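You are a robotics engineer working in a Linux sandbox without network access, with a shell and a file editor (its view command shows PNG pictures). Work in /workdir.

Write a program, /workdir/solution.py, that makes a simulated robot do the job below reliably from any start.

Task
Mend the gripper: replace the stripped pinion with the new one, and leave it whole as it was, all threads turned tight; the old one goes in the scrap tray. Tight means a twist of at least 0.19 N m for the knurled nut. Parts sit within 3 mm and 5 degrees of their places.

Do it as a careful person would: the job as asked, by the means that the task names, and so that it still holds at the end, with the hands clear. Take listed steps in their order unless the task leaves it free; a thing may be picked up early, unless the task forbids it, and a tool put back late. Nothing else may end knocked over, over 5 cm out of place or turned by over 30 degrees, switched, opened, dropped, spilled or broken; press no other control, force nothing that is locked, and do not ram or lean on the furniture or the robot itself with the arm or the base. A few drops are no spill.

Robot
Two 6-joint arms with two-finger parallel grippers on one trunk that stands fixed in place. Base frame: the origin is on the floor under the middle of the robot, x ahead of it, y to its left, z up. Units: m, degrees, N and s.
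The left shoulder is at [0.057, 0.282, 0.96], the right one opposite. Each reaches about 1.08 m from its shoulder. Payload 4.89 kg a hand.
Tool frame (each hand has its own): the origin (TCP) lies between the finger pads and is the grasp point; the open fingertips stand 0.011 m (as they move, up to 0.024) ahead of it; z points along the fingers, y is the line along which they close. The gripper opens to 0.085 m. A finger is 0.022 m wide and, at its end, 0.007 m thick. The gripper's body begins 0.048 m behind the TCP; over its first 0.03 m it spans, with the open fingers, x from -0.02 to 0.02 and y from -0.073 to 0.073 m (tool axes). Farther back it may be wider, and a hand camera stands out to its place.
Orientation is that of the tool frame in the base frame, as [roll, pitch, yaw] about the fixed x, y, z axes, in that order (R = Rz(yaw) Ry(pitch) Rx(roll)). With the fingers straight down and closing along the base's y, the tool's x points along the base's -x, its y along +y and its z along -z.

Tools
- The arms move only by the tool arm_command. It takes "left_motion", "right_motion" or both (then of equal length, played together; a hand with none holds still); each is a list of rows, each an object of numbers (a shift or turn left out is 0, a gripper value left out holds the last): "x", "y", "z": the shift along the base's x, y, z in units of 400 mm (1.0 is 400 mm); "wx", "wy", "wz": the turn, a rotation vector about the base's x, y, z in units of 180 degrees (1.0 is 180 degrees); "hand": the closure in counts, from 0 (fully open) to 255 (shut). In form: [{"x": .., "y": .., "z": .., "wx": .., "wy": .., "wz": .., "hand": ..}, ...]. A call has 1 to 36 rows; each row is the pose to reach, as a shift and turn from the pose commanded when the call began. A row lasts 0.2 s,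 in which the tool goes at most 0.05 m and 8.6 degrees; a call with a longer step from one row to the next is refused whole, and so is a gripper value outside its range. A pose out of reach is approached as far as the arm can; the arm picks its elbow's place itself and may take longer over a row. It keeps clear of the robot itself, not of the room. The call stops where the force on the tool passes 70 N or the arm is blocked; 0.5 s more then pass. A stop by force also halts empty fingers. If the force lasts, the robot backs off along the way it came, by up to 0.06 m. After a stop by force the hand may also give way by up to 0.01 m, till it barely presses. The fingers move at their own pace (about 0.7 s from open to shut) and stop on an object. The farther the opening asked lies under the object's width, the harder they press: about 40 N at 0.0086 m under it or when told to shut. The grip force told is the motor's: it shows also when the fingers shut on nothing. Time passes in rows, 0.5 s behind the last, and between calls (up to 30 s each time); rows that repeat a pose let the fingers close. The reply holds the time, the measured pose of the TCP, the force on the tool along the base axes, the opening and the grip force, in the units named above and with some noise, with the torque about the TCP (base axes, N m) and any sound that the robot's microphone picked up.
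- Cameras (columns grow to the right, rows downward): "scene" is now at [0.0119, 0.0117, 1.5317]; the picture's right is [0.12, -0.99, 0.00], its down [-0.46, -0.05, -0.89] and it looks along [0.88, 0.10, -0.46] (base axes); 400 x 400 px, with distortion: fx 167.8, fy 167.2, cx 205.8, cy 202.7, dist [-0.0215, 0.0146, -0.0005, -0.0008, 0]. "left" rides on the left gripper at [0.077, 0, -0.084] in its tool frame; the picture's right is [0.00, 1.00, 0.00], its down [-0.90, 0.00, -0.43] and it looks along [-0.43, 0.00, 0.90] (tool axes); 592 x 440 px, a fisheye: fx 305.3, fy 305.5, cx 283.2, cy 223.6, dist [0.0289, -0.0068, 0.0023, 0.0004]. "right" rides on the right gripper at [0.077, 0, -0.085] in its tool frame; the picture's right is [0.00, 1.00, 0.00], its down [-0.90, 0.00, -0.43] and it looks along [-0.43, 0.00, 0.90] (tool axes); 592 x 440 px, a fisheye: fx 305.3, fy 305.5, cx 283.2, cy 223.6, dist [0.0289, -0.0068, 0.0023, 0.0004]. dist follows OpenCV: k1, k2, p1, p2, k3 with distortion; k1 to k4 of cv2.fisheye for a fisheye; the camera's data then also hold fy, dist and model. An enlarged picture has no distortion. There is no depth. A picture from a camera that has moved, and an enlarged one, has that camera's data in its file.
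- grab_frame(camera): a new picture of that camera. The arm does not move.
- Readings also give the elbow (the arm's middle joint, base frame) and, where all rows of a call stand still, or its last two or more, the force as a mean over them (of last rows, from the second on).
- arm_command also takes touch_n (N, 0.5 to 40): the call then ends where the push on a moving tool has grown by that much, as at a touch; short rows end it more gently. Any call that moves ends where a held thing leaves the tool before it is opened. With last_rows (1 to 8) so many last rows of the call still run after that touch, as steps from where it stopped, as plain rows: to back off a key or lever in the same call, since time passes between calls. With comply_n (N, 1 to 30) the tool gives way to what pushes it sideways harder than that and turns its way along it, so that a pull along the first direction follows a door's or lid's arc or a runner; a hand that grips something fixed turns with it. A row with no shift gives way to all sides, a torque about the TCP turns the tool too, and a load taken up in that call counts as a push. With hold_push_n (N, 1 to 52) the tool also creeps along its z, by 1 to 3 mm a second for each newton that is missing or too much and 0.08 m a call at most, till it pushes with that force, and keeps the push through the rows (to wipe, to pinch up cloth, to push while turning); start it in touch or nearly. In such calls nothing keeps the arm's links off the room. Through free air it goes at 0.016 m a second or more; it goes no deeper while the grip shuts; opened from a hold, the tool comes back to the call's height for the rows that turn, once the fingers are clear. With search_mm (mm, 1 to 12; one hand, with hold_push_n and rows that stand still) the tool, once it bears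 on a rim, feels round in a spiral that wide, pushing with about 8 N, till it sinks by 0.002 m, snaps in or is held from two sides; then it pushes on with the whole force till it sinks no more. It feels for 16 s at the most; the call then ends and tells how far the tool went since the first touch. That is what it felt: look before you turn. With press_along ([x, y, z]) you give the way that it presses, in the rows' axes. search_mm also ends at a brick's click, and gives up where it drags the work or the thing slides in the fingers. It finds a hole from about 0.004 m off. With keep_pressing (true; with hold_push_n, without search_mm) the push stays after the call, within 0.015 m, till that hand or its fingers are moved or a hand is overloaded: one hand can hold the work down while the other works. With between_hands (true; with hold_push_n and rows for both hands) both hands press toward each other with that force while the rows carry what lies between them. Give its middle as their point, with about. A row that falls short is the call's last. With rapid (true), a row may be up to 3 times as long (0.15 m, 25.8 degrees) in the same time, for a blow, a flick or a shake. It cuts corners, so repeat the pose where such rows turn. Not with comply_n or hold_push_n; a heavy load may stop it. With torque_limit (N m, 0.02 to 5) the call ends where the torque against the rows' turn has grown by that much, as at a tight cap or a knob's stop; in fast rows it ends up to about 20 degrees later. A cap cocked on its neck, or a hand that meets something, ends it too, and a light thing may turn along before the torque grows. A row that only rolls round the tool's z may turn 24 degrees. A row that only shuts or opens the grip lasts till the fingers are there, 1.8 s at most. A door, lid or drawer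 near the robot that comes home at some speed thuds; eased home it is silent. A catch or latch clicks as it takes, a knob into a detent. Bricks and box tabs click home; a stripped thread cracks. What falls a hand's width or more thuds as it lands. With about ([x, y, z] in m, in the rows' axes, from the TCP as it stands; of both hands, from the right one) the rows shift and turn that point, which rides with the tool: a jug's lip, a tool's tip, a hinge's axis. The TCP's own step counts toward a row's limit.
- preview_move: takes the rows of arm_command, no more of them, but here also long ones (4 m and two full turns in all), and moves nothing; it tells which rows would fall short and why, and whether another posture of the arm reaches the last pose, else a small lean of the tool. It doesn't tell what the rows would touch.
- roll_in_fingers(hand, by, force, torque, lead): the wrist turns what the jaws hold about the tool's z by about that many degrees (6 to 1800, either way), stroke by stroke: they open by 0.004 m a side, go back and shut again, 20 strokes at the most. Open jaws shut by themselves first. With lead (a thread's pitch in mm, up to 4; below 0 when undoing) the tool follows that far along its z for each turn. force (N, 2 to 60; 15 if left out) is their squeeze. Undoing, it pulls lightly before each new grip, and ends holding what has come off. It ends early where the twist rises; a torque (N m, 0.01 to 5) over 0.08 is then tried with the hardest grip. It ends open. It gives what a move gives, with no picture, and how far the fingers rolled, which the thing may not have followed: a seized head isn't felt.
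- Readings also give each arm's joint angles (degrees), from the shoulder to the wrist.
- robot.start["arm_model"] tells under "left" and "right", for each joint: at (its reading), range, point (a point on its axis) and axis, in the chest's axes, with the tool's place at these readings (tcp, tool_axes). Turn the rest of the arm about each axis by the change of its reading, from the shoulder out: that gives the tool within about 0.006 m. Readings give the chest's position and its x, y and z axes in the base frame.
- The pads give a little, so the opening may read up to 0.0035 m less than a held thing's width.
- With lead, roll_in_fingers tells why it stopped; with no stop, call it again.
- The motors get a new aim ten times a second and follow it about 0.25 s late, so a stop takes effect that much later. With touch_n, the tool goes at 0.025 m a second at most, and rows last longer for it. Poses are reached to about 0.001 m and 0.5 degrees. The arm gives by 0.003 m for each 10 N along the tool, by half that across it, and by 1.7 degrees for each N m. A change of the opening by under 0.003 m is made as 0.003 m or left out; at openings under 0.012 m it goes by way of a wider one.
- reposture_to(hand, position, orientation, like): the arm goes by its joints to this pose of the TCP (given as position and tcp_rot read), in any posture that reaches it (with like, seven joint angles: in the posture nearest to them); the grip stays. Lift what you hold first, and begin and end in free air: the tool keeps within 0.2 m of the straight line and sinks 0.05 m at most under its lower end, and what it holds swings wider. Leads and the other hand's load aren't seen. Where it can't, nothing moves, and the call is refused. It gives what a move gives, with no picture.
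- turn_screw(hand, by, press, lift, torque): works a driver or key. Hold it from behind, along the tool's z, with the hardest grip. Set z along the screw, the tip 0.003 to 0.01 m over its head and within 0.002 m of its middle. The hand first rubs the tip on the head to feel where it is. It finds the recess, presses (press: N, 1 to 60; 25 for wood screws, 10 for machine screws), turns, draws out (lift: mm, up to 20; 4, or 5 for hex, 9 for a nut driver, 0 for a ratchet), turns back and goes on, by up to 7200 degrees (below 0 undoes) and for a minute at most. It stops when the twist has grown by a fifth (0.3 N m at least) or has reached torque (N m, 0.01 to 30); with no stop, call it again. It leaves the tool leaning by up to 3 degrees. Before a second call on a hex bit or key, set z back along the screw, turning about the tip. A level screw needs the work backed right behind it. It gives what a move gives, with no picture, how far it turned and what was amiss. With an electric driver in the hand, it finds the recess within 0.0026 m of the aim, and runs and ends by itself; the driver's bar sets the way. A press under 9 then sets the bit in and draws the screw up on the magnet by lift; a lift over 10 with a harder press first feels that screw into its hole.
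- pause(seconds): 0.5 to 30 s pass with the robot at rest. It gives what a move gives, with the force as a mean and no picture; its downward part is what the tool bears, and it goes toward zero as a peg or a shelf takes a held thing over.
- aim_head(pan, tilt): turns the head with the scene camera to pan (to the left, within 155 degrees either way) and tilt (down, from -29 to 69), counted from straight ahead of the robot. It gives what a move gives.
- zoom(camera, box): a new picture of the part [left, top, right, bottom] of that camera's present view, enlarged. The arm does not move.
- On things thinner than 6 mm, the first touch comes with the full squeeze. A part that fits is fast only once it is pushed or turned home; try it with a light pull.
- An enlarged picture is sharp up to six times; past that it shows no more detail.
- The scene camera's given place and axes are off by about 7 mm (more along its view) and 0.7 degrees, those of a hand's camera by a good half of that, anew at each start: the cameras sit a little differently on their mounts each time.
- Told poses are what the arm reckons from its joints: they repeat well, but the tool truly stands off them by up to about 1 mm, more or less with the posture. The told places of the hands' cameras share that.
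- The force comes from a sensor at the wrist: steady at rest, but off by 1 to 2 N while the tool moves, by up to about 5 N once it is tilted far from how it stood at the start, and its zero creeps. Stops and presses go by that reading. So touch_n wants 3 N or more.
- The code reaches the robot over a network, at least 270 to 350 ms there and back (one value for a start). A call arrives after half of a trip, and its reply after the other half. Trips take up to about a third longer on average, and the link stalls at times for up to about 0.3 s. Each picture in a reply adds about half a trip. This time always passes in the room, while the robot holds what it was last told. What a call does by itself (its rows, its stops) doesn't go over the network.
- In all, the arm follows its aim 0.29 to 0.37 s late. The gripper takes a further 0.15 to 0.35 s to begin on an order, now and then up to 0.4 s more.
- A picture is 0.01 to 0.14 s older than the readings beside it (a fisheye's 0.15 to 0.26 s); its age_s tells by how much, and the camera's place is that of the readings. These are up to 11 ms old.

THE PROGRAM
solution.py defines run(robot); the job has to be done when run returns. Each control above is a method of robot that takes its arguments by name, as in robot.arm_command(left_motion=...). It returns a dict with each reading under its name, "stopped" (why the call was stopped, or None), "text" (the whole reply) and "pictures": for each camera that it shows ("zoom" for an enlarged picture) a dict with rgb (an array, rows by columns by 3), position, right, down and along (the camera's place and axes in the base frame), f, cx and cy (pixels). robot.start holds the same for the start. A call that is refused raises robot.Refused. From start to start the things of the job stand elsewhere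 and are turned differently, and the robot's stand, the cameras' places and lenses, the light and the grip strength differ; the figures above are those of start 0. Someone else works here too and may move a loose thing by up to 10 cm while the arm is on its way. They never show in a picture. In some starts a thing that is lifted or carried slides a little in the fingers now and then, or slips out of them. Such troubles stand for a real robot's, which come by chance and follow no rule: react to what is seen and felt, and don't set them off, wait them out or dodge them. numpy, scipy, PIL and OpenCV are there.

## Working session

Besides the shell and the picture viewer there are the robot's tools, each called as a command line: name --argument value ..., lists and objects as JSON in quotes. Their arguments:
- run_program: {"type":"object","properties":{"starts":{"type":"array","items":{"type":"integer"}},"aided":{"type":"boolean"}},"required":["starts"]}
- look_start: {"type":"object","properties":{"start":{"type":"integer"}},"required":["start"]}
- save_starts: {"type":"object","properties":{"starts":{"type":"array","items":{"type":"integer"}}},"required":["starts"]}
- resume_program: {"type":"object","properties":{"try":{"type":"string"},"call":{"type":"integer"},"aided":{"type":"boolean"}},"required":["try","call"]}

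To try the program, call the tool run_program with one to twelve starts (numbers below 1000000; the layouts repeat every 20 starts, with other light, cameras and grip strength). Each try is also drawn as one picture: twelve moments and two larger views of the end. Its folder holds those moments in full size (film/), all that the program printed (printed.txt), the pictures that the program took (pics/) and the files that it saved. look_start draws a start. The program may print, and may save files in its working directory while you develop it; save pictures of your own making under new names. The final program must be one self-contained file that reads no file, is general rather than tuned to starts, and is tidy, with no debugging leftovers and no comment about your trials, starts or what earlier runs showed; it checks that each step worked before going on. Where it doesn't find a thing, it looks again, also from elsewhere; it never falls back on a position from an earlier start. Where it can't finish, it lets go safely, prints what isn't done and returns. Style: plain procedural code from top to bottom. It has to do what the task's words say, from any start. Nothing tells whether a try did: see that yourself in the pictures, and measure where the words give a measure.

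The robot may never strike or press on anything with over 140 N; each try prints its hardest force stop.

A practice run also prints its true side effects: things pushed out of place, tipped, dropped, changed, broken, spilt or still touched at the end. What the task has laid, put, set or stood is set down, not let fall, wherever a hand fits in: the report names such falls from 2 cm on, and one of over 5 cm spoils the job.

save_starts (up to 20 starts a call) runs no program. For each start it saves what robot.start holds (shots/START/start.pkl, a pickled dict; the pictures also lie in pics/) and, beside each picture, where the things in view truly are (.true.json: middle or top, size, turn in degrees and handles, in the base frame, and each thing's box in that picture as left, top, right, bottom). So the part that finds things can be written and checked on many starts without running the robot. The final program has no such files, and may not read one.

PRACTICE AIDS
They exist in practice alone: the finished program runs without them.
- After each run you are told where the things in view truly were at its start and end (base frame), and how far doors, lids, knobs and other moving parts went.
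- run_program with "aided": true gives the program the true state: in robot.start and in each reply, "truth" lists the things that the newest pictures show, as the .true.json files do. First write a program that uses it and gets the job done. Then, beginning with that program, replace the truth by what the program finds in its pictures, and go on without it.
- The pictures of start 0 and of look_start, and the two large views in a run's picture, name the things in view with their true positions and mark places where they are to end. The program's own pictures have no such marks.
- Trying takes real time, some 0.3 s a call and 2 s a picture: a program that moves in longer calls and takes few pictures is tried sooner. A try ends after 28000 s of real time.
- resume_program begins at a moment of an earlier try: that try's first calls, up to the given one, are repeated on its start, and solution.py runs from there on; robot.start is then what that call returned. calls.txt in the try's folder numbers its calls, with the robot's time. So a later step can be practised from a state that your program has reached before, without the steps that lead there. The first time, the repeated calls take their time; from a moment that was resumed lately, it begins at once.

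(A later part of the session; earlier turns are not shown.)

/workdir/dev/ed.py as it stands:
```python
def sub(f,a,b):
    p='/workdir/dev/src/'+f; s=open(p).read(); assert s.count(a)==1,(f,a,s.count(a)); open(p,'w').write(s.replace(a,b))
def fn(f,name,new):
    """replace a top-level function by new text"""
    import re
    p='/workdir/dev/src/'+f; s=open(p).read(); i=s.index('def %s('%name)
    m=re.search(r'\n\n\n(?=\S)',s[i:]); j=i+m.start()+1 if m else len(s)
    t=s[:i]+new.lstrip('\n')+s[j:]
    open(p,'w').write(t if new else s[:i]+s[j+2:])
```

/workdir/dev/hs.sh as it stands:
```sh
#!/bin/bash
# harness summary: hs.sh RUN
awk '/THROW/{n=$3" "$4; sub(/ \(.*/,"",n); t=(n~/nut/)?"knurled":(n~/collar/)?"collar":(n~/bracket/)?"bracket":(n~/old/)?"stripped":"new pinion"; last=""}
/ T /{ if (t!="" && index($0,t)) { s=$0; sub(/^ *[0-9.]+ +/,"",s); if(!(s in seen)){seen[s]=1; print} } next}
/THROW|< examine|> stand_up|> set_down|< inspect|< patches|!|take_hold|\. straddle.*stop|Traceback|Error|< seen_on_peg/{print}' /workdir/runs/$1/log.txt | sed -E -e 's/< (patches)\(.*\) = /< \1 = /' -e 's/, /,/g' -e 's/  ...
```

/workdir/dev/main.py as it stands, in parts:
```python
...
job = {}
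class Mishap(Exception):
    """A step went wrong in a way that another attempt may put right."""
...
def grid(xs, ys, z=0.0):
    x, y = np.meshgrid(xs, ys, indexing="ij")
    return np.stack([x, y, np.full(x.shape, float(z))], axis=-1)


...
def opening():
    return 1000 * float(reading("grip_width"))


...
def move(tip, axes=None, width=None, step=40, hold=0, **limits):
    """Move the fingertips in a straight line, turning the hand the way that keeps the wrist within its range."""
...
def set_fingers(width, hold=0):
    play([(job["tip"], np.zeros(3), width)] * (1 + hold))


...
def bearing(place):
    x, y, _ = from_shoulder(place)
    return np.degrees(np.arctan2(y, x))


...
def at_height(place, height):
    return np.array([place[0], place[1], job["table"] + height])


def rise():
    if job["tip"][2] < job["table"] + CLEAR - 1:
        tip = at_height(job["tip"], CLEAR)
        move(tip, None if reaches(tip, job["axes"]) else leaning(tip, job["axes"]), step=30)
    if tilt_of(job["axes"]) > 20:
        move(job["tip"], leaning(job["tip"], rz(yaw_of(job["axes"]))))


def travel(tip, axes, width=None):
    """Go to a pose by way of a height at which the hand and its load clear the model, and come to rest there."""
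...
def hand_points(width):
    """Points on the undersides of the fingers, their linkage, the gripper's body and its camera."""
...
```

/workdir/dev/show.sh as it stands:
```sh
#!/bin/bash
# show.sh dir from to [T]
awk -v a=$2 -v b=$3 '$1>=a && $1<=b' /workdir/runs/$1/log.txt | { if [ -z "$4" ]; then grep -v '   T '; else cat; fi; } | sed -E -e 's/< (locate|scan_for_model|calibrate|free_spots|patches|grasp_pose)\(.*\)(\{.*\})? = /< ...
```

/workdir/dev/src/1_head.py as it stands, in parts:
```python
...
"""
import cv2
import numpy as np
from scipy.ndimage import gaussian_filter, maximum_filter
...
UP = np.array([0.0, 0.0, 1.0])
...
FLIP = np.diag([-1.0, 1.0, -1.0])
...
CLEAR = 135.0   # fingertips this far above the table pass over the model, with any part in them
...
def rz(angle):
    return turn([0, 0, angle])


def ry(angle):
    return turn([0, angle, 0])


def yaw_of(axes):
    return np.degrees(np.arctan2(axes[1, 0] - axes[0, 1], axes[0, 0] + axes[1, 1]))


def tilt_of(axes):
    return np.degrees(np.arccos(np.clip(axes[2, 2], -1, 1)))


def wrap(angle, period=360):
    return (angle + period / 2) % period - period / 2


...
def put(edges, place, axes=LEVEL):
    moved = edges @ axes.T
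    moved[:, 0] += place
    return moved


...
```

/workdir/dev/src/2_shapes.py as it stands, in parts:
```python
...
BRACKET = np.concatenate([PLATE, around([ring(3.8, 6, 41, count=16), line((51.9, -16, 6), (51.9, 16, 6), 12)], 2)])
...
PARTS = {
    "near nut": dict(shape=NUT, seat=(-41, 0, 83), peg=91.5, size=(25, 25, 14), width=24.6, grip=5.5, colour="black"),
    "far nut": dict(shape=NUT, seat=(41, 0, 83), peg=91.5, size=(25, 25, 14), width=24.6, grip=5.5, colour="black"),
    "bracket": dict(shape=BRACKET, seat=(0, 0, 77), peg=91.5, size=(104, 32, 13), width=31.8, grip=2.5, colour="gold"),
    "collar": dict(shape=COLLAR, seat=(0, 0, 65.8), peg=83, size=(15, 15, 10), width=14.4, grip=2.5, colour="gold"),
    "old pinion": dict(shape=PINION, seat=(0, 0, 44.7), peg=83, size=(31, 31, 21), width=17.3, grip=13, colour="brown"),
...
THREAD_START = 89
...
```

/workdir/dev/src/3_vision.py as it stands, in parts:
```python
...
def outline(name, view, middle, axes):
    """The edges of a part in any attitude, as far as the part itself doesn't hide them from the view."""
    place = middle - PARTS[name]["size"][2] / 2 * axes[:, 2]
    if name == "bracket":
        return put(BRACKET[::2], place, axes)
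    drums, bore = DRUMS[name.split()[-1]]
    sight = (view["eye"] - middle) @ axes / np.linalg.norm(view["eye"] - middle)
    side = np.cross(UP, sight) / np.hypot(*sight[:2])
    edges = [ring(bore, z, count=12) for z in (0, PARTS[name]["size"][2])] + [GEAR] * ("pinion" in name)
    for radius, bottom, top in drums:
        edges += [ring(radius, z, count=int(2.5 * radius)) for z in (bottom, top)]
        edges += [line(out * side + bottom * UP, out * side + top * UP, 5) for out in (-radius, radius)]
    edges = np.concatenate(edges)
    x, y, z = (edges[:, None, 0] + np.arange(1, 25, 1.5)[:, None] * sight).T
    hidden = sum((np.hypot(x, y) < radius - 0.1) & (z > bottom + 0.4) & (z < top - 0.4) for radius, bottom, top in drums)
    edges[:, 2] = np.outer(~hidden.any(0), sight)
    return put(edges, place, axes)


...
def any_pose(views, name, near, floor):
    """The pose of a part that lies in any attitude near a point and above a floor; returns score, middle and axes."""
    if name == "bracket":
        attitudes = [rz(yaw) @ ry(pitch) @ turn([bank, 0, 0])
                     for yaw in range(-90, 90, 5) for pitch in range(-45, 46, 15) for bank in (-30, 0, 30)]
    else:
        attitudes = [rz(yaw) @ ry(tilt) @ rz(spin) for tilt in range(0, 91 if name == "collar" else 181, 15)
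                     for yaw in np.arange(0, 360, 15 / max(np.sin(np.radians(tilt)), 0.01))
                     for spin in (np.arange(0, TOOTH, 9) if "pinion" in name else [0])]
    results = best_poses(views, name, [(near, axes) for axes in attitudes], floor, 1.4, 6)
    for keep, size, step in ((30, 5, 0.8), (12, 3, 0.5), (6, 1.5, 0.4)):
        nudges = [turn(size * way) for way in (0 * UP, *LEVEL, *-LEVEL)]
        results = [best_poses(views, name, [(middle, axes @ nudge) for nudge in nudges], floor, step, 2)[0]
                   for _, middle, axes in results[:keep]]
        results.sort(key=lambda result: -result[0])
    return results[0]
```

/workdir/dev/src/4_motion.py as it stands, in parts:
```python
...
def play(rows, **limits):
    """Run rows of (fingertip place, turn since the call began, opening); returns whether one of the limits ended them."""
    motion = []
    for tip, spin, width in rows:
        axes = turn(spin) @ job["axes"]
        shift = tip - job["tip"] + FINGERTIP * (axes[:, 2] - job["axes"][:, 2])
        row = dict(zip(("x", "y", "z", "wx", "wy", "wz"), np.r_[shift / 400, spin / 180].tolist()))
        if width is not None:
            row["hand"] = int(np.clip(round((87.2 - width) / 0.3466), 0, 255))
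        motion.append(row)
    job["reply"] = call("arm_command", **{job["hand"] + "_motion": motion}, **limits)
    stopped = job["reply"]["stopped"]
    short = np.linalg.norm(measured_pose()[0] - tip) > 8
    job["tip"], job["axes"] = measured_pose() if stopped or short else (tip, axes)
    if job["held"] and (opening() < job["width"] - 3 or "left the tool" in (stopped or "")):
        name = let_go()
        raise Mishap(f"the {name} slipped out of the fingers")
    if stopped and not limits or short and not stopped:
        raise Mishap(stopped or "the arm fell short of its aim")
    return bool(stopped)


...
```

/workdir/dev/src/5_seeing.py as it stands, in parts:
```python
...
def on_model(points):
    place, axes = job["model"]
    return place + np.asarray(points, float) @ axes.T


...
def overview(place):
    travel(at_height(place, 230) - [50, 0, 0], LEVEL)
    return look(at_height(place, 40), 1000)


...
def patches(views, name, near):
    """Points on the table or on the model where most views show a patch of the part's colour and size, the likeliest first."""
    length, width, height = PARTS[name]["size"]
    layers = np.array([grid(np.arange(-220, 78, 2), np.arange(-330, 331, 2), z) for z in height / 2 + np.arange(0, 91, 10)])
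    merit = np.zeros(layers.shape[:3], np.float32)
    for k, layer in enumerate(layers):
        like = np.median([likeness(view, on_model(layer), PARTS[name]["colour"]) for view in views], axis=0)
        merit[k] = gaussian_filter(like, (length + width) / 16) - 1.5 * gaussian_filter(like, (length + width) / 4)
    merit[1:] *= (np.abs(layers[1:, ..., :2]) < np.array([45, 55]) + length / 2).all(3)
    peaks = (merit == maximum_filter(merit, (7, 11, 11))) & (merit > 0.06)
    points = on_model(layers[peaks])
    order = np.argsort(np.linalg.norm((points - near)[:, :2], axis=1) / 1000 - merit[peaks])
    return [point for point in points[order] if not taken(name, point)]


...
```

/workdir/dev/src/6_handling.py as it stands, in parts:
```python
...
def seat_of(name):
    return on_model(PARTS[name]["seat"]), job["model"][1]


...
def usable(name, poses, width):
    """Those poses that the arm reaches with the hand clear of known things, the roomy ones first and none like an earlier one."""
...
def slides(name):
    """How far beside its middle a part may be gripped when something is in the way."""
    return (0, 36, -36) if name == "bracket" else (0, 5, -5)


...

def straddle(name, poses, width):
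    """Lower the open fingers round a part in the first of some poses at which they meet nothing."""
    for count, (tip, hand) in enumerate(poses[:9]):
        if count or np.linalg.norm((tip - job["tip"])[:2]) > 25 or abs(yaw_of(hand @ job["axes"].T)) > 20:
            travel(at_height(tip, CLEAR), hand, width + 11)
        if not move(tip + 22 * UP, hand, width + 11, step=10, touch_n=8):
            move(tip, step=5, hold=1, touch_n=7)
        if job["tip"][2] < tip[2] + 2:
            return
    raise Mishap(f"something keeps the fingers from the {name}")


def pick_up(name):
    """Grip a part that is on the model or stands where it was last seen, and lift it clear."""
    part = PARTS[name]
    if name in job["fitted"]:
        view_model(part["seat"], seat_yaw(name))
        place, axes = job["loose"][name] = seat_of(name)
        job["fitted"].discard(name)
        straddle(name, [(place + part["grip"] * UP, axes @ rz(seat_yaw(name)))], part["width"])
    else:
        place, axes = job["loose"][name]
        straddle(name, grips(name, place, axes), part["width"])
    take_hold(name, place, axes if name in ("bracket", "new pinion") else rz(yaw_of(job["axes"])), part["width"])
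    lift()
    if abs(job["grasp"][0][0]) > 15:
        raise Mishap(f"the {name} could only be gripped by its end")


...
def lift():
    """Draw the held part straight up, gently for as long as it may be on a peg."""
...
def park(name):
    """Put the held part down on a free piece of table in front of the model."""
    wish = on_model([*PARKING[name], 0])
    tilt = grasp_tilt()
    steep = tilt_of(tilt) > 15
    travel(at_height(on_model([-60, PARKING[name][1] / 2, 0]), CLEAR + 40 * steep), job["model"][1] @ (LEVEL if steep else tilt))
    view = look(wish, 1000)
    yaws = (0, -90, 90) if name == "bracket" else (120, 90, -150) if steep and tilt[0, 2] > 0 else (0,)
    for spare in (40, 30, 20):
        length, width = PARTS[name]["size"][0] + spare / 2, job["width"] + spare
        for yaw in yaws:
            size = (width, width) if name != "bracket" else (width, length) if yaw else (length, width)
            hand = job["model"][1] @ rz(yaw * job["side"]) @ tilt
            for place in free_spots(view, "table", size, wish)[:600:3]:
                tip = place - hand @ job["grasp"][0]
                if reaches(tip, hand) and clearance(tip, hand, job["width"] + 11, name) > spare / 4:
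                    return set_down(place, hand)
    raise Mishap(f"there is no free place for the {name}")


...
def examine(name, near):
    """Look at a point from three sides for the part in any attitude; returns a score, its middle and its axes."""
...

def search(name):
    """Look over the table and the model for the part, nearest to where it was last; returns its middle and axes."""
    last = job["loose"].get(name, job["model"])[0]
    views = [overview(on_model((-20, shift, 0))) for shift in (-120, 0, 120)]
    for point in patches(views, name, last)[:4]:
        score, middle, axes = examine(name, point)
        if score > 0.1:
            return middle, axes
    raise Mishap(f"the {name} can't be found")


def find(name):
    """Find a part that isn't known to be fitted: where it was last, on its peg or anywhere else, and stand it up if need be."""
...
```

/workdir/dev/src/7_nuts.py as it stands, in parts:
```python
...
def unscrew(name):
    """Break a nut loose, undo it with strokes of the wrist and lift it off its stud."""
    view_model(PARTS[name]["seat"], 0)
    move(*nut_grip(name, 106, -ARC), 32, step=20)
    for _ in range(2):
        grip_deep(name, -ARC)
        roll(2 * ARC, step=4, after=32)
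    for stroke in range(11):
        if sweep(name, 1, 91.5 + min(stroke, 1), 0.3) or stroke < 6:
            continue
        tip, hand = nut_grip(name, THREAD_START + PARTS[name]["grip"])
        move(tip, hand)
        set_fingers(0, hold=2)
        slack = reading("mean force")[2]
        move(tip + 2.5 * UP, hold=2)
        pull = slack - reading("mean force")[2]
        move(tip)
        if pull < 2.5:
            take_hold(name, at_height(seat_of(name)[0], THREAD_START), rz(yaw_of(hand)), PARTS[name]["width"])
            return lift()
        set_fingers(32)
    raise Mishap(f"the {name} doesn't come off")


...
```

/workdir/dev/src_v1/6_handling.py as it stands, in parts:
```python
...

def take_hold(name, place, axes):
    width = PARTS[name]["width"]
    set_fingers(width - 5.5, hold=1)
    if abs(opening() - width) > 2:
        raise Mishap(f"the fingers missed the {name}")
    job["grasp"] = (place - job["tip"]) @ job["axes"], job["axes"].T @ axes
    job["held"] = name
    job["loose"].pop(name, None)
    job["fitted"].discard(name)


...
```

View /tmp/m1.png

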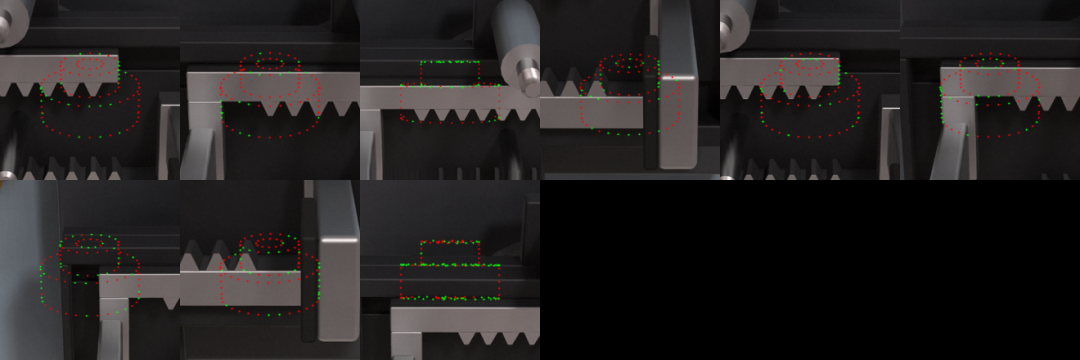

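```bash
cd /workdir; cat > /tmp/e1.py <<'EOF'
import sys; sys.path.insert(0,'/workdir/dev')
from ed import *
fn('6_handling.py','search','''
def search(name):
    """Look for the part round the model and then to either side of it; returns its middle and axes."""
    last = job["loose"].get(name, job["model"])[0]
    for shifts in ((-120, 0, 120), (-200, -260, -320), (200, 260, 320)):
        views = [overview(on_model((-20, shift, 0))) for shift in shifts]
        for point in patches(views, name, last)[:3]:
            score, middle, axes = examine(name, point)
            if score > (0.1 if "pinion" in name else 0.15):
                return middle, axes
    raise Mishap(f"the {name} can't be found")
''')
sub('5_seeing.py','''layers = np.array([grid(np.arange(-220, 78, 2), np.arange(-330, 331, 2), z) for z in height / 2 + np.arange(0, 91, 10)])''','''layers = np.array([grid(np.arange(-220, 78, 2), np.arange(-480, 481, 2), height / 2 + z) for z in range(0, 91, 10)])''')
EOF
python3 /tmp/e1.py
cat > dev/tr1.py <<'EOF'
TRIALS = [('bracket', (0, 0), 135, 0, 0), ('bracket', (-30, 60), 135, 0, 0), ('bracket', (-55, 20), 135, 20, 0), ('bracket', (-70, 120), 135, 0, 0)]
EOF
dev/build.sh dev restore.py state110.py x2.py tr1.py
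```

```text
1277 main.py
```

resume_program --try "015_start110" --call 163 --aided true

```text
start 110: the program ran to its end; ended at 977 s after 262 calls; force stops 0; side effects: none; picture: runs/018_start110/film.png
truly, at the start (base frame, m): rack jaw middle [0.834, -0.04, 0.817], turned -90.0 degrees; rack jaw middle [0.82, -0.06, 0.817], turned 90.0 degrees; new pinion middle [0.801, -0.249, 0.754], turned -79.0 degrees; shaft bracket middle [0.827, -0.05, 0.823], turned -90.0 degrees; knurled nut middle [0.786, -0.05, 0.83], turned -90.0 degrees; knurled nut middle [0.868, -0.05, 0.83], turned -90.0 degrees; stripped pinion middle [0.827, -0.051, 0.795], turned 0.0 degrees; grip scrap top [0.827, 0.14, 0.744], turned -90.0 degrees; planet gear middle [0.777, -0.367, 0.755], turned -90.0 degrees; motor driver middle [0.772, 0.325, 0.758], turned -90.0 degrees; planet gear middle [0.857, -0.367, 0.755], turned -90.0 degrees; spares tray middle [0.801, -0.249, 0.749], turned -79.0 degrees; range sensor middle [0.842, 0.28, 0.763], turned -90.0 degrees; hand knob middle [0.77, -0.565, 0.758], turned 0.0 degrees; scrap tray middle [0.827, 0.14, 0.749], turned -90.0 degrees; ring gear board middle [0.857, -0.465, 0.744], turned -90.0 degrees
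truly, at the end (base frame, m): rack jaw middle [0.834, -0.04, 0.817], turned -90.0 degrees; rack jaw middle [0.82, -0.061, 0.817], turned 90.0 degrees; new pinion middle [0.797, -0.243, 0.754], turned -81.0 degrees; brass collar middle [0.731, 0.008, 0.745], turned 180.0 degrees; shaft bracket middle [0.746, -0.176, 0.746], turned -81.0 degrees; knurled nut middle [0.729, -0.094, 0.747], turned 92.0 degrees; knurled nut middle [0.729, -0.04, 0.747], turned 110.0 degrees; stripped pinion middle [0.815, 0.13, 0.754], turned -54.0 degrees; grip scrap top [0.827, 0.14, 0.744], turned -90.0 degrees; spares tray middle [0.797, -0.245, 0.749], turned -81.0 degrees; gripper body middle [0.827, -0.05, 0.785], turned -90.0 degrees; planet gear middle [0.777, -0.367, 0.755], turned -90.0 degrees; planet gear middle [0.857, -0.367, 0.755], turned -90.0 degrees; planet gear middle [0.937, -0.367, 0.755], turned -90.0 degrees; leaflet middle [1.039, -0.087, 0.873], turned -82.0 degrees; ring gear board middle [0.857, -0.465, 0.744], turned -90.0 degrees
bracket ((0, 0), 135, 0, 0) ok at 374.3
bracket ((-30, 60), 135, 0, 0) the bracket slipped out of the fingers
bracket ((-30, 60), 135, 0, 0) the fingers missed the bracket
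bracket ((-30, 60), 135, 0, 0) the fingers missed the bracket
bracket throw failed the fingers missed the bracket
bracket throw failed the fingers missed the bracket
```

```bash
cd /workdir; W=130 dev/hs.sh 018_start110; grep -E "< examine" runs/018_start110/log.txt | cut -c1-90;  OMP_NUM_THREADS=1 python3 dev/t6.py 018_start110
```

```text
 352.1 THROW bracket ((0,0),135,0,0)
 374.3 T shaft bracket [827,-50,823] yaw -89.0 tilt 0
 374.3 < seen_on_peg = True
 382.6 < patches = ([816,-50,826],[817,133,746])
 395.5 < examine = (0,[826,-50,823],R(0,0.0))
 395.5 > stand_up(bracket,[826,-50,823],R(0,0.0))
 419.8 T shaft bracket [731,0,881] yaw -90.0 tilt 0
 419.8 > set_down([735,108,739],R(89,0.0))
 440.1 T shaft bracket [736,109,746] yaw 0.0 tilt 0
 445.1 < patches = ([737,108,746],[731,56,806])
 457.7 < examine = (0,[736,109,746],R(90,1.5))
 474.0 < inspect = True
 474.0 THROW bracket ((-30,60),135,0,0)
 499.9 T shaft bracket [768,-204,757] yaw 85.0 tilt 180
 504.7 < patches = ([774,-214,746],[748,-155,816],[817,133,746])
 517.7 < examine = (0,[768,-204,764],R(-5,0.0))
 517.7 > stand_up(bracket,[768,-204,764],R(-5,0.0))
 543.1 T shaft bracket [767,-1,874] yaw 90.0 tilt 179
 543.1 > set_down([740,-151,739],R(-0,0.0))
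 558.3 T shaft bracket [741,-152,746] yaw 90.0 tilt 180
 563.2 < patches = ([742,-153,746],[817,133,746])
 575.9 < examine = (0,[740,-151,753],R(0,0.0))
 593.6 < inspect = False
 593.6 > stand_up(bracket,[740,-151,753],R(0,0.0))
 603.9 T shaft bracket [767,0,874] yaw 90.0 tilt 180
 603.9 > set_down([748,-151,739],R(-0,0.0))
 619.2 T shaft bracket [749,-152,746] yaw 90.0 tilt 180
 624.1 < patches = ([748,-153,746],[817,133,746])
 636.8 < examine = (0,[748,-152,753],R(0,0.5))
 653.8 < inspect = False
 653.8 > stand_up(bracket,[748,-152,753],R(0,0.5))
 664.4 T shaft bracket [767,0,874] yaw 89.0 tilt 180
 664.4 > set_down([748,-151,739],R(-0,0.0))
 684.5 < patches = ([748,-153,746],[817,133,746])
 697.3 < examine = (0,[748,-151,753],R(-0,1.5))
 714.4 < inspect = False
 714.4 > stand_up(bracket,[748,-151,753],R(-0,1.5))
 724.9 T shaft bracket [767,0,873] yaw 90.0 tilt 180
 724.9 > set_down([744,-151,739],R(-0,0.0))
 740.2 T shaft bracket [745,-152,746] yaw 90.0 tilt 180
 745.1 < patches = ([746,-153,746],[817,133,746])
 757.9 < examine = (0,[744,-151,753],R(-0,1.5))
 776.1 < inspect = False
 776.1 > stand_up(bracket,[744,-151,753],R(-0,1.5))
 786.4 > set_down([750,-151,739],R(-0,0.0))
 789.0 ! set_down the bracket slipped out of the fingers
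 789.0 ! park the bracket slipped out of the fingers
 789.0 ! stand_up the bracket slipped out of the fingers
 789.0 ! find the bracket slipped out of the fingers
 792.2 T shaft bracket [749,-192,755] yaw -78.0 tilt 41
 797.2 < patches = ([758,-195,746],[746,-155,806],[817,133,746])
 810.0 < examine = (0,[748,-191,758],R(12,29.9))
 810.0 > stand_up(bracket,[748,-191,758],R(12,29.9))
 831.5 ! stand_up the fingers missed the bracket
 831.5 ! find the fingers missed the bracket
 836.7 T shaft bracket [748,-185,754] yaw -78.0 tilt 35
 841.7 < patches = ([754,-187,746],[748,-155,796],[817,133,746])
 854.7 < examine = (0,[747,-184,754],R(10,35.0))
 854.7 > stand_up(bracket,[747,-184,754],R(10,35.0))
 876.6 ! stand_up the fingers missed the bracket
 876.6 ! find the fingers missed the bracket
 881.8 T shaft bracket [748,-185,756] yaw -81.0 tilt 50
 886.7 < patches = ([754,-189,746],[748,-155,796],[817,133,746])
 899.5 < examine = (0,[747,-184,758],R(10,39.5))
 899.5 > stand_up(bracket,[747,-184,758],R(10,39.5))
 921.1 ! stand_up the fingers missed the bracket
 921.1 ! find the fingers missed the bracket
 926.5 T shaft bracket [747,-178,746] yaw -81.0 tilt 0
 931.4 < patches = ([752,-179,746],[748,-155,786],[817,133,746])
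 944.3 < examine = (0,[746,-177,746],R(10,1.5))
 961.6 < inspect = True
 961.6 THROW bracket ((-70,120),135,0,0)
 972.5 ! pick_up the fingers missed the bracket
 395.5   < examine = (0.524,[826.98,-50.15,823.5],R(0.0,0.0))
 457.7   < examine = (0.631,[736.15,109.14,746.3],R(90.0,1.5))
 517.7   < examine = (0.471,[768.0,-204.4,764.3],R(-5.0,0.0))
 575.9   < examine = (0.47,[740.61,-151.78,753.3],R(0.0,0.0))
 636.8   < examine = (0.483,[748.61,-152.0,753.5],R(0.0,0.5))
 697.3   < examine = (0.431,[748.81,-151.3,753.5],R(-0.0,1.5))
 757.9   < examine = (0.486,[744.61,-151.4,753.3],R(-0.0,1.5))
 810.0   < examine = (0.335,[748.46,-191.54,758.7],R(12.3,29.9))
 854.7   < examine = (0.544,[747.79,-184.72,754.7],R(10.5,35.0))
 899.5   < examine = (0.294,[747.28,-184.82,758.9],R(10.0,39.5))
 944.3   < examine = (0.588,[746.22,-177.82,746.1],R(10.0,1.5))
v006 bracket    score 0.52 tilt   0 true   0 err [-0.  -0.1  0.5] 9s
v013 bracket    score 0.63 tilt   2 true   0 err [0.1 0.1 0.3] 10s
v020 bracket    score 0.47 tilt   0 true 180 err [-0.  -0.4  7.3] 9s
v027 bracket    score 0.47 tilt   0 true 180 err [-0.4  0.2  7.3] 9s
v035 bracket    score 0.48 tilt   0 true 180 err [-0.4  0.   7.5] 10s
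v043 bracket    score 0.43 tilt   1 none 9s
v059 bracket    score 0.33 tilt  30 true  41 err [-0.5  0.5  3.7] 9s
v065 bracket    score 0.54 tilt  35 true  35 err [-0.2  0.3  0.7] 9s
v071 bracket    score 0.29 tilt  40 true  50 err [-0.7  0.2  2.9] 9s
v077 bracket    score 0.59 tilt   1 true   0 err [-0.8  0.2  0.1] 9s
```

View /tmp/m1.png

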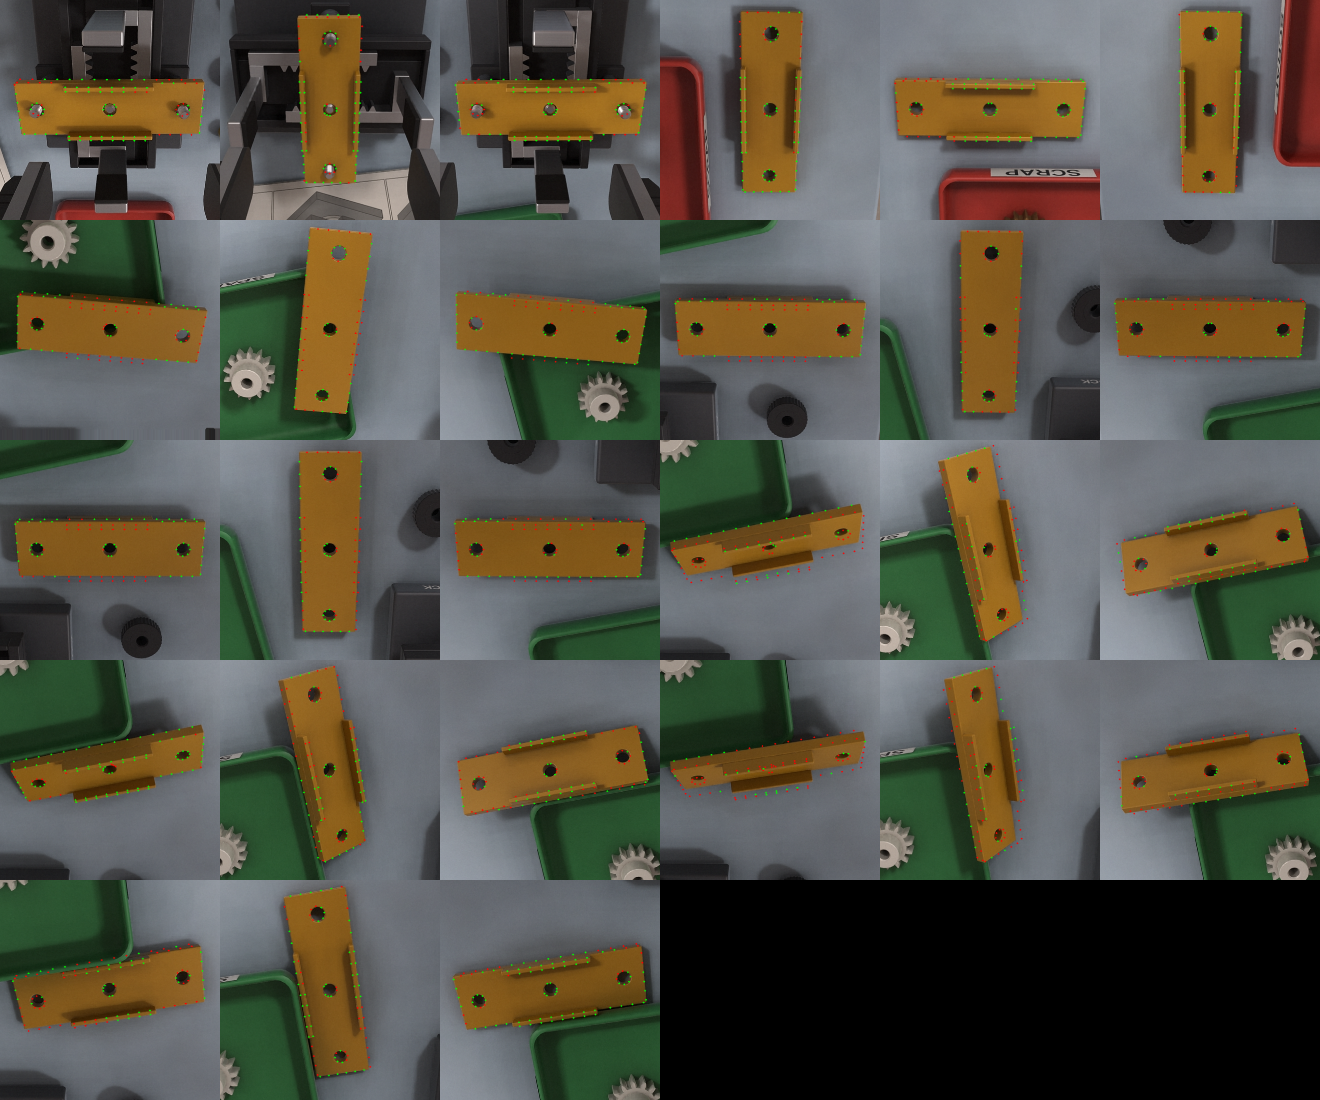

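```bash
cd /workdir; cat > /tmp/e1.py <<'EOF'
import sys; sys.path.insert(0,'/workdir/dev')
from ed import *
fn('6_handling.py','straddle','''
def squeeze(name, width, slack=0):
    """Shut the fingers on a part that may be narrower by slack; returns whether nothing else is between them."""
    set_fingers(width - slack - 5.5, hold=1)
    if opening() < width - slack - 2:
        raise Mishap(f"the fingers missed the {name}")
    return opening() < width + 2


def straddle(name, poses, width, slack=0):
    """Grip a part in the first of some poses at which the fingers meet nothing else."""
    for count, (tip, hand) in enumerate(poses[:9]):
        if count or np.linalg.norm((tip - job["tip"])[:2]) > 25 or abs(yaw_of(hand @ job["axes"].T)) > 20:
            travel(at_height(tip, CLEAR), hand, width + 11)
        if not move(tip + 22 * UP, hand, width + 11, step=10, touch_n=8):
            move(tip, step=5, hold=1, touch_n=7)
        if job["tip"][2] < tip[2] + 2:
            if squeeze(name, width, slack):
                return
            set_fingers(width + 11)
    raise Mishap(f"something keeps the fingers from the {name}")
''')
fn('6_handling.py','take_hold','''
def take_hold(name, place, axes):
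    """Note that the fingers now hold a part that has this pose, and lift it clear."""
    job["grasp"] = (place - job["tip"]) @ job["axes"], job["axes"].T @ axes
    job["held"], job["width"] = name, opening()
    job["loose"].pop(name, None)
    job["fitted"].discard(name)
    lift()
''')
sub('6_handling.py','''rz(yaw_of(job["axes"])), part["width"])
    lift()
''','''rz(yaw_of(job["axes"])))
''')
sub('7_nuts.py','''        if pull < 2.5:
            take_hold(name, at_height(seat_of(name)[0], THREAD_START), rz(yaw_of(hand)), PARTS[name]["width"])
            return lift()
''','''        if pull < 2.5 and squeeze(name, PARTS[name]["width"]):
            return take_hold(name, at_height(seat_of(name)[0], THREAD_START), rz(yaw_of(hand)))
''')
fn('6_handling.py','righting_tilt' if 0 else 'stand_up','''
def righting(name, axes, hand):
    """The hand's tilt that would level a part gripped like this, and the nearest to it that the table allows."""
    top = axes[:, 2] @ hand
    wanted = wrap(np.degrees(np.arctan2(-top[0], top[2])) - 60) + 60
    return wanted, np.clip(wanted, -30, 75 if name == "bracket" else 55)


def askew_grips(name, middle, axes):
    """The hand's poses for gripping a part in any attitude, those from which it can be righted best first."""
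    waist = middle + {"nut": 3, "pinion": -5.5}.get(name.split()[-1], 0) * axes[:, 2]
    if name == "bracket":
        yaws = np.degrees(np.arctan2(-axes[0, 1], axes[1, 1])) + np.array([0, 180])
    elif 20 < tilt_of(axes) < 160:
        yaws = np.degrees(np.arctan2(axes[1, 2], axes[0, 2])) + np.array([0, 180])
    else:
        yaws = bearing(middle) + np.array(sorted(range(-180, 180, 15), key=abs))
    hands = [rz(yaw) @ ry(lean) for lean in (0, -30, 25) for yaw in yaws]
    hands.sort(key=lambda hand: abs(np.subtract(*righting(name, axes, hand))) // 20)
    poses = []
    for depth, slide_by, hand in product((6, 2), slides(name), hands):
        tip = waist - depth * hand[:, 2] + (slide_by + 14 * hand[2, 0] * (waist[2] < job["table"] + 6)) * hand[:, 0]
        poses.append((tip + max(job["table"] + 2 + 11 * abs(hand[2, 0]) - tip[2], 0) * UP, hand))
    return usable(name, poses, PARTS[name]["size"][1])


def stand_up(name, middle, axes):
    """Move a part that lies askew or on the model to the table, as upright as one tilt of the hand gets it.

    A bracket that lies on its back is stood on one end, past the vertical, so that it tips over the right way up.
    """
    size = np.array(PARTS[name]["size"])
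    straddle(name, askew_grips(name, middle, axes), size[1], slack=size[1] / 4)
    frame = job["axes"] @ ry(-righting(name, axes, job["axes"])[1])
    hand = job["tip"] + hand_points(opening()) @ job["axes"].T
    below = min(((hand - middle) @ frame[:, 2]).min(), -np.abs(frame[:, 2] @ axes) @ size / 2)
    ahead = 40 * (name == "bracket" and tilt_of(axes) > 120)
    take_hold(name, middle + frame @ [ahead, 0, below], frame)
    park(name)
''')
sub('1_head.py','import cv2\n','from itertools import product\n\nimport cv2\n')
sub('6_handling.py','''    yaws = (0, -90, 90) if name == "bracket" else (120, 90, -150) if steep and tilt[0, 2] > 0 else (0,)
''','''    if steep and tilt[0, 2] > 0:
        yaws = (90,) if name == "bracket" else (120, 90, -150)
    else:
        yaws = (0, -90, 90) if name == "bracket" else (0,)
''')
sub('2_shapes.py','''WHOLE =''','''UNDERSIDE = put(BRACKET[BRACKET[:, 0, 2] == 6], 6 * UP, FLIP)
WHOLE =''')
sub('3_vision.py','put(BRACKET[::2], place, axes)','put(np.concatenate([BRACKET, UNDERSIDE])[::2], place, axes)')
sub('3_vision.py','for bank in (-30, 0, 30)]','for bank in (-40, 0, 40, 180)]')
EOF
python3 /tmp/e1.py; dev/build.sh dev; OMP_NUM_THREADS=1 python3 dev/t6.py 018_start110
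```

```text
1298 main.py
v006 bracket    score 0.52 tilt   0 true   0 err [-0.  -0.1  0.5] 10s
v013 bracket    score 0.62 tilt   2 true   0 err [0.1 0.1 0.3] 11s
v020 bracket    score 0.66 tilt 180 true 180 err [-0.3 -0.4  0.9] 10s
v027 bracket    score 0.64 tilt 179 true 180 err [-0.4  0.1  0.1] 11s
v035 bracket    score 0.66 tilt 179 true 180 err [-0.4 -0.3  0.7] 11s
v043 bracket    score 0.57 tilt 179 none 11s
v059 bracket    score 0.36 tilt  40 true  41 err [-0.   0.3  3.3] 11s
v065 bracket    score 0.55 tilt  35 true  35 err [-0.2  0.3  0.7] 11s
v071 bracket    score 0.42 tilt  49 true  50 err [-0.5 -0.6  2.7] 11s
v077 bracket    score 0.58 tilt   1 true   0 err [-0.8  0.2  0.1] 11s
```

```bash
cd /workdir; cat > /tmp/e1.py <<'EOF'
import sys; sys.path.insert(0,'/workdir/dev')
from ed import *
sub('6_handling.py','''    set_fingers(width - slack - 5.5, hold=1)
    if opening() < width - slack - 2:
''','''    job["width"], job["least"] = width, width - slack - 2.5
    set_fingers(job["least"] - 3, hold=1)
    if opening() < job["least"]:
''')
sub('6_handling.py','''    job["held"], job["width"] = name, opening()
''','''    job["held"] = name
''')
sub('4_motion.py','opening() < job["width"] - 3 or','opening() < job["least"] - 0.5 or')
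EOF
python3 /tmp/e1.py
cat > dev/tr1.py <<'EOF'
TRIALS = [('bracket', (-30, 60), 135, 0, 0), ('bracket', (-55, 20), 135, 20, 0), ('bracket', (-70, 125), 135, 0, 0), ('bracket', (-10, -30), 135, 0, 0)]
EOF
dev/build.sh dev restore.py state110.py x2.py tr1.py
```

```text
1299 main.py
```

resume_program --try "015_start110" --call 163 --aided true

```text
start 110: the program ran to its end; ended at 501 s after 61 calls; force stops 0; side effects: grip nut1 on the floor; grip bridge is still touched; picture: runs/019_start110/film.png
truly, at the start (base frame, m): rack jaw middle [0.834, -0.04, 0.817], turned -90.0 degrees; rack jaw middle [0.82, -0.06, 0.817], turned 90.0 degrees; new pinion middle [0.801, -0.249, 0.754], turned -79.0 degrees; shaft bracket middle [0.827, -0.05, 0.823], turned -90.0 degrees; knurled nut middle [0.786, -0.05, 0.83], turned -90.0 degrees; knurled nut middle [0.868, -0.05, 0.83], turned -90.0 degrees; stripped pinion middle [0.827, -0.051, 0.795], turned 0.0 degrees; grip scrap top [0.827, 0.14, 0.744], turned -90.0 degrees; planet gear middle [0.777, -0.367, 0.755], turned -90.0 degrees; motor driver middle [0.772, 0.325, 0.758], turned -90.0 degrees; planet gear middle [0.857, -0.367, 0.755], turned -90.0 degrees; spares tray middle [0.801, -0.249, 0.749], turned -79.0 degrees; range sensor middle [0.842, 0.28, 0.763], turned -90.0 degrees; hand knob middle [0.77, -0.565, 0.758], turned 0.0 degrees; scrap tray middle [0.827, 0.14, 0.749], turned -90.0 degrees; ring gear board middle [0.857, -0.465, 0.744], turned -90.0 degrees
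truly, at the end (base frame, m): rack jaw middle [0.834, -0.04, 0.817], turned -90.0 degrees; rack jaw middle [0.82, -0.061, 0.817], turned 90.0 degrees; new pinion middle [0.805, -0.249, 0.754], turned -80.0 degrees; brass collar middle [0.731, 0.008, 0.745], turned 180.0 degrees; shaft bracket middle [0.729, 0.157, 0.853], turned -169.0 degrees; knurled nut middle [0.728, -0.117, 0.747], turned -164.0 degrees; knurled nut middle [0.584, -0.097, 0.007], turned -116.0 degrees; stripped pinion middle [0.815, 0.13, 0.754], turned -54.0 degrees; grip scrap top [0.827, 0.14, 0.744], turned -90.0 degrees; scrap tray middle [0.827, 0.14, 0.749], turned -90.0 degrees; range sensor middle [0.842, 0.28, 0.763], turned -90.0 degrees; motor driver middle [0.772, 0.325, 0.758], turned -90.0 degrees; gripper body middle [0.827, -0.05, 0.785], turned -90.0 degrees; rover wheel middle [0.932, 0.277, 0.756], turned -90.0 degrees; control board middle [0.787, 0.395, 0.758], turned -90.0 degrees; beacon middle [0.857, 0.37, 0.762], turned -90.0 degrees
bracket ((-30, 60), 135, 0, 0) ok at 409.8
bracket ((-55, 20), 135, 20, 0) something lies where the bracket was to go
he above exception, another exception occurred:

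Traceback (most recent call last):
  File "solution.py", line 1412, in run
    for t in TRIALS: trial(*t)
                     ~~~~~^^^^
  File "solution.py", line 1407, in trial
    print(name, a, e); recover()
                       ~~~~~~~^^
  File "solution.py", line 1326, in inner
    try: r = fn(*a, **k)
             ~~^^^^^^^^^
  File "solution.py", line 1215, in recover
    park(job["held"])
    ~~~~^^^^^^^^^^^^^
  File "solution.py", line 1326, in inner
    try: r = fn(*a, **k)
             ~~^^^^^^^^^
  File "solution.py", line 888, in park
    return set_down(place, hand)
  File "solution.py", line 1326, in inner
    try: r = fn(*a, **k)
             ~~^^^^^^^^^
  File "solution.py", line 862, in set_down
    raise Mishap(f"something lies where the {name} was to go")
<run_path>.Mishap: something lies where the bracket was to go
```

```bash
cd /workdir; W=130 dev/hs.sh 019_start110 | head -30;  W=200 dev/show.sh 019_start110 455 510 | grep -E "^ ?[0-9.]+ [.<>]" | head -40; ls runs/019_start110/film
```

```text
 352.1 THROW bracket ((-30,60),135,0,0)
 373.7 T shaft bracket [732,-162,746] yaw -95.0 tilt 0
 378.8 < patches = ([736,-163,746],[817,134,746],[779,284,746])
 391.5 < examine = (0,[732,-162,747],R(-5,0.0))
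 409.8 < inspect = True
 409.8 THROW bracket ((-55,20),135,20,0)
 425.7 T shaft bracket [726,-101,760] yaw -98.0 tilt 16
 430.6 < patches = ([740,-105,746],[817,134,746])
 443.3 < examine = (0,[734,-103,752],R(131,167.0))
 443.3 > stand_up(bracket,[734,-103,752],R(131,167.0))
 473.0 T shaft bracket [728,1,931] yaw -86.0 tilt 21
 473.0 > set_down([729,124,739],R(-90,75.0))
 481.7 ! set_down something lies where the bracket was to go
 481.7 ! park something lies where the bracket was to go
 481.7 ! stand_up something lies where the bracket was to go
 481.7 ! find something lies where the bracket was to go
 492.3 T shaft bracket [728,0,929] yaw -86.0 tilt 21
 492.3 > set_down([727,124,739],R(-90,75.0))
 500.9 ! set_down something lies where the bracket was to go
 500.9 ! park something lies where the bracket was to go
 500.9 ! recover something lies where the bracket was to go
 500.9 Traceback (most recent call last):
Traceback (most recent call last):
00_351s.png
01_370s.png
02_370s.png
03_391s.png
04_412s.png
05_412s.png
06_435s.png
07_435s.png
08_462s.png
09_489s.png
10_489s.png
11_501s.png
```

View /workdir/runs/019_start110/film.png

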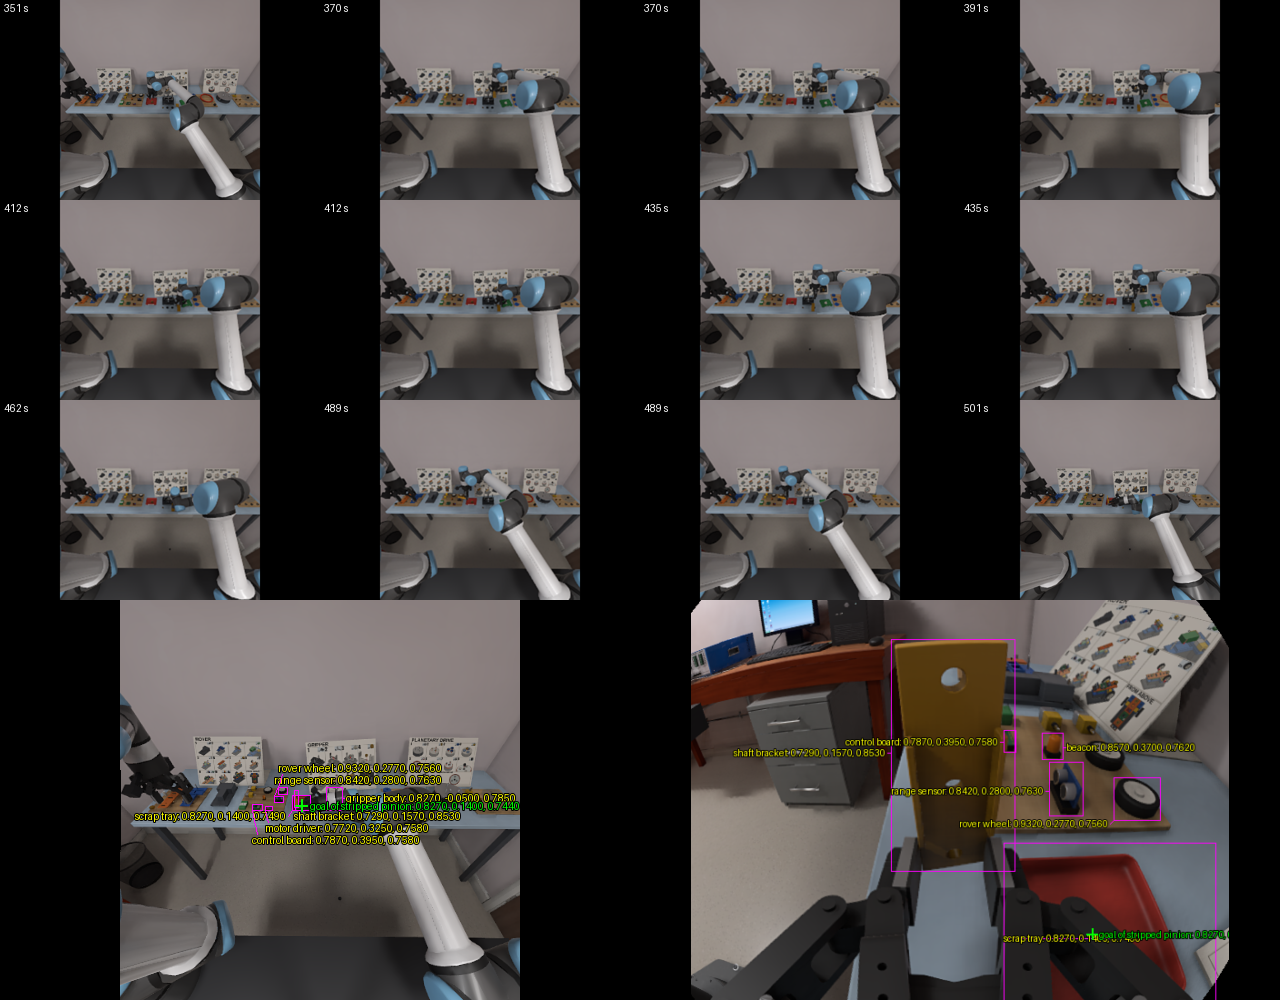

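```bash
cd /workdir; cat > /tmp/e1.py <<'EOF'
import sys; sys.path.insert(0,'/workdir/dev')
from ed import *
sub('6_handling.py','yaws = (90,) if name == "bracket" else (120, 90, -150)','yaws = (-150,) if name == "bracket" else (120, -150)')
sub('6_handling.py','(width, length) if yaw else (length, width)','(width, length) if abs(yaw) == 90 else (length, width)')
sub('3_vision.py','floor, 1.4, 6)','floor, 2.8 if name == "bracket" else 1.4, 6)')
sub('3_vision.py','((30, 5, 0.8), (12, 3, 0.5), (6, 1.5, 0.4))','((30, 5, 0.9), (12, 3, 0.6), (6, 1.5, 0.4))')
EOF
python3 /tmp/e1.py; OMP_NUM_THREADS=1 python3 dev/t6.py 018_start110,019_start110
cat > dev/tr1.py <<'EOF'
TRIALS = [('bracket', (0, 0), 135, 0, 0), ('bracket', (-30, 60), 135, 0, 0), ('bracket', (-70, 125), 135, 0, 0), ('bracket', (-10, -30), 135, 0, 0)]
EOF
dev/build.sh dev restore.py state110.py x2.py tr1.py
```

```text
v006 bracket    score 0.52 tilt   0 true   0 err [ 0.3 -0.1  0.1] 11s
v013 bracket    score 0.64 tilt   2 true   0 err [0.  0.  0.3] 12s
v020 bracket    score 0.66 tilt 180 true 180 err [-0.2 -0.4  0.9] 12s
v027 bracket    score 0.63 tilt 178 true 180 err [-0.3  0.   0.3] 12s
v035 bracket    score 0.65 tilt 180 true 180 err [-0.4 -0.1  1.1] 12s
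v043 bracket    score 0.57 tilt 180 none 11s
v059 bracket    score 0.42 tilt  40 true  41 err [-0.1 -0.3  2.5] 12s
v065 bracket    score 0.54 tilt  35 true  35 err [-0.6  0.3  1.1] 12s
v071 bracket    score 0.46 tilt  49 true  50 err [-0.4 -0.6  2.3] 12s
v077 bracket    score 0.62 tilt   0 true   0 err [-0.3  0.3 -0.5] 12s
v004 bracket    score 0.66 tilt   1 true   0 err [ 0.1 -0.4  0.7] 12s
v011 bracket    score 0.49 tilt 167 true  16 err [ 1.3 -0.5 -6.9] 13s
1299 main.py
```

resume_program --try "018_start110" --call 163 --aided true

```text
start 110: the program ran to its end; ended at 569 s after 94 calls; force stops 0; side effects: none; picture: runs/020_start110/film.png
truly, at the start (base frame, m): rack jaw middle [0.834, -0.04, 0.817], turned -90.0 degrees; rack jaw middle [0.82, -0.06, 0.817], turned 90.0 degrees; new pinion middle [0.801, -0.249, 0.754], turned -79.0 degrees; shaft bracket middle [0.827, -0.05, 0.823], turned -90.0 degrees; knurled nut middle [0.786, -0.05, 0.83], turned -90.0 degrees; knurled nut middle [0.868, -0.05, 0.83], turned -90.0 degrees; stripped pinion middle [0.827, -0.051, 0.795], turned 0.0 degrees; grip scrap top [0.827, 0.14, 0.744], turned -90.0 degrees; planet gear middle [0.777, -0.367, 0.755], turned -90.0 degrees; motor driver middle [0.772, 0.325, 0.758], turned -90.0 degrees; planet gear middle [0.857, -0.367, 0.755], turned -90.0 degrees; spares tray middle [0.801, -0.249, 0.749], turned -79.0 degrees; range sensor middle [0.842, 0.28, 0.763], turned -90.0 degrees; hand knob middle [0.77, -0.565, 0.758], turned 0.0 degrees; scrap tray middle [0.827, 0.14, 0.749], turned -90.0 degrees; ring gear board middle [0.857, -0.465, 0.744], turned -90.0 degrees
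truly, at the end (base frame, m): rack jaw middle [0.834, -0.04, 0.817], turned -90.0 degrees; rack jaw middle [0.82, -0.061, 0.817], turned 90.0 degrees; new pinion middle [0.801, -0.249, 0.754], turned -79.0 degrees; brass collar middle [0.731, 0.008, 0.745], turned 180.0 degrees; shaft bracket middle [0.74, -0.168, 0.746], turned -83.0 degrees; knurled nut middle [0.729, -0.094, 0.747], turned 92.0 degrees; knurled nut middle [0.729, -0.04, 0.747], turned 110.0 degrees; stripped pinion middle [0.815, 0.13, 0.754], turned -54.0 degrees; grip scrap top [0.827, 0.14, 0.744], turned -90.0 degrees; spares tray middle [0.801, -0.249, 0.749], turned -79.0 degrees; gripper body middle [0.827, -0.05, 0.785], turned -90.0 degrees; planet gear middle [0.777, -0.367, 0.755], turned -90.0 degrees; planet gear middle [0.857, -0.367, 0.755], turned -90.0 degrees; leaflet middle [1.039, -0.087, 0.873], turned -82.0 degrees; planet gear middle [0.937, -0.367, 0.755], turned -90.0 degrees; ring gear board middle [0.857, -0.465, 0.744], turned -90.0 degrees
bracket ((0, 0), 135, 0, 0) ok at 373.7
bracket ((-30, 60), 135, 0, 0) ok at 538.2
bracket throw failed the bracket slipped out of the fingers
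bracket throw failed the fingers missed the bracket
```

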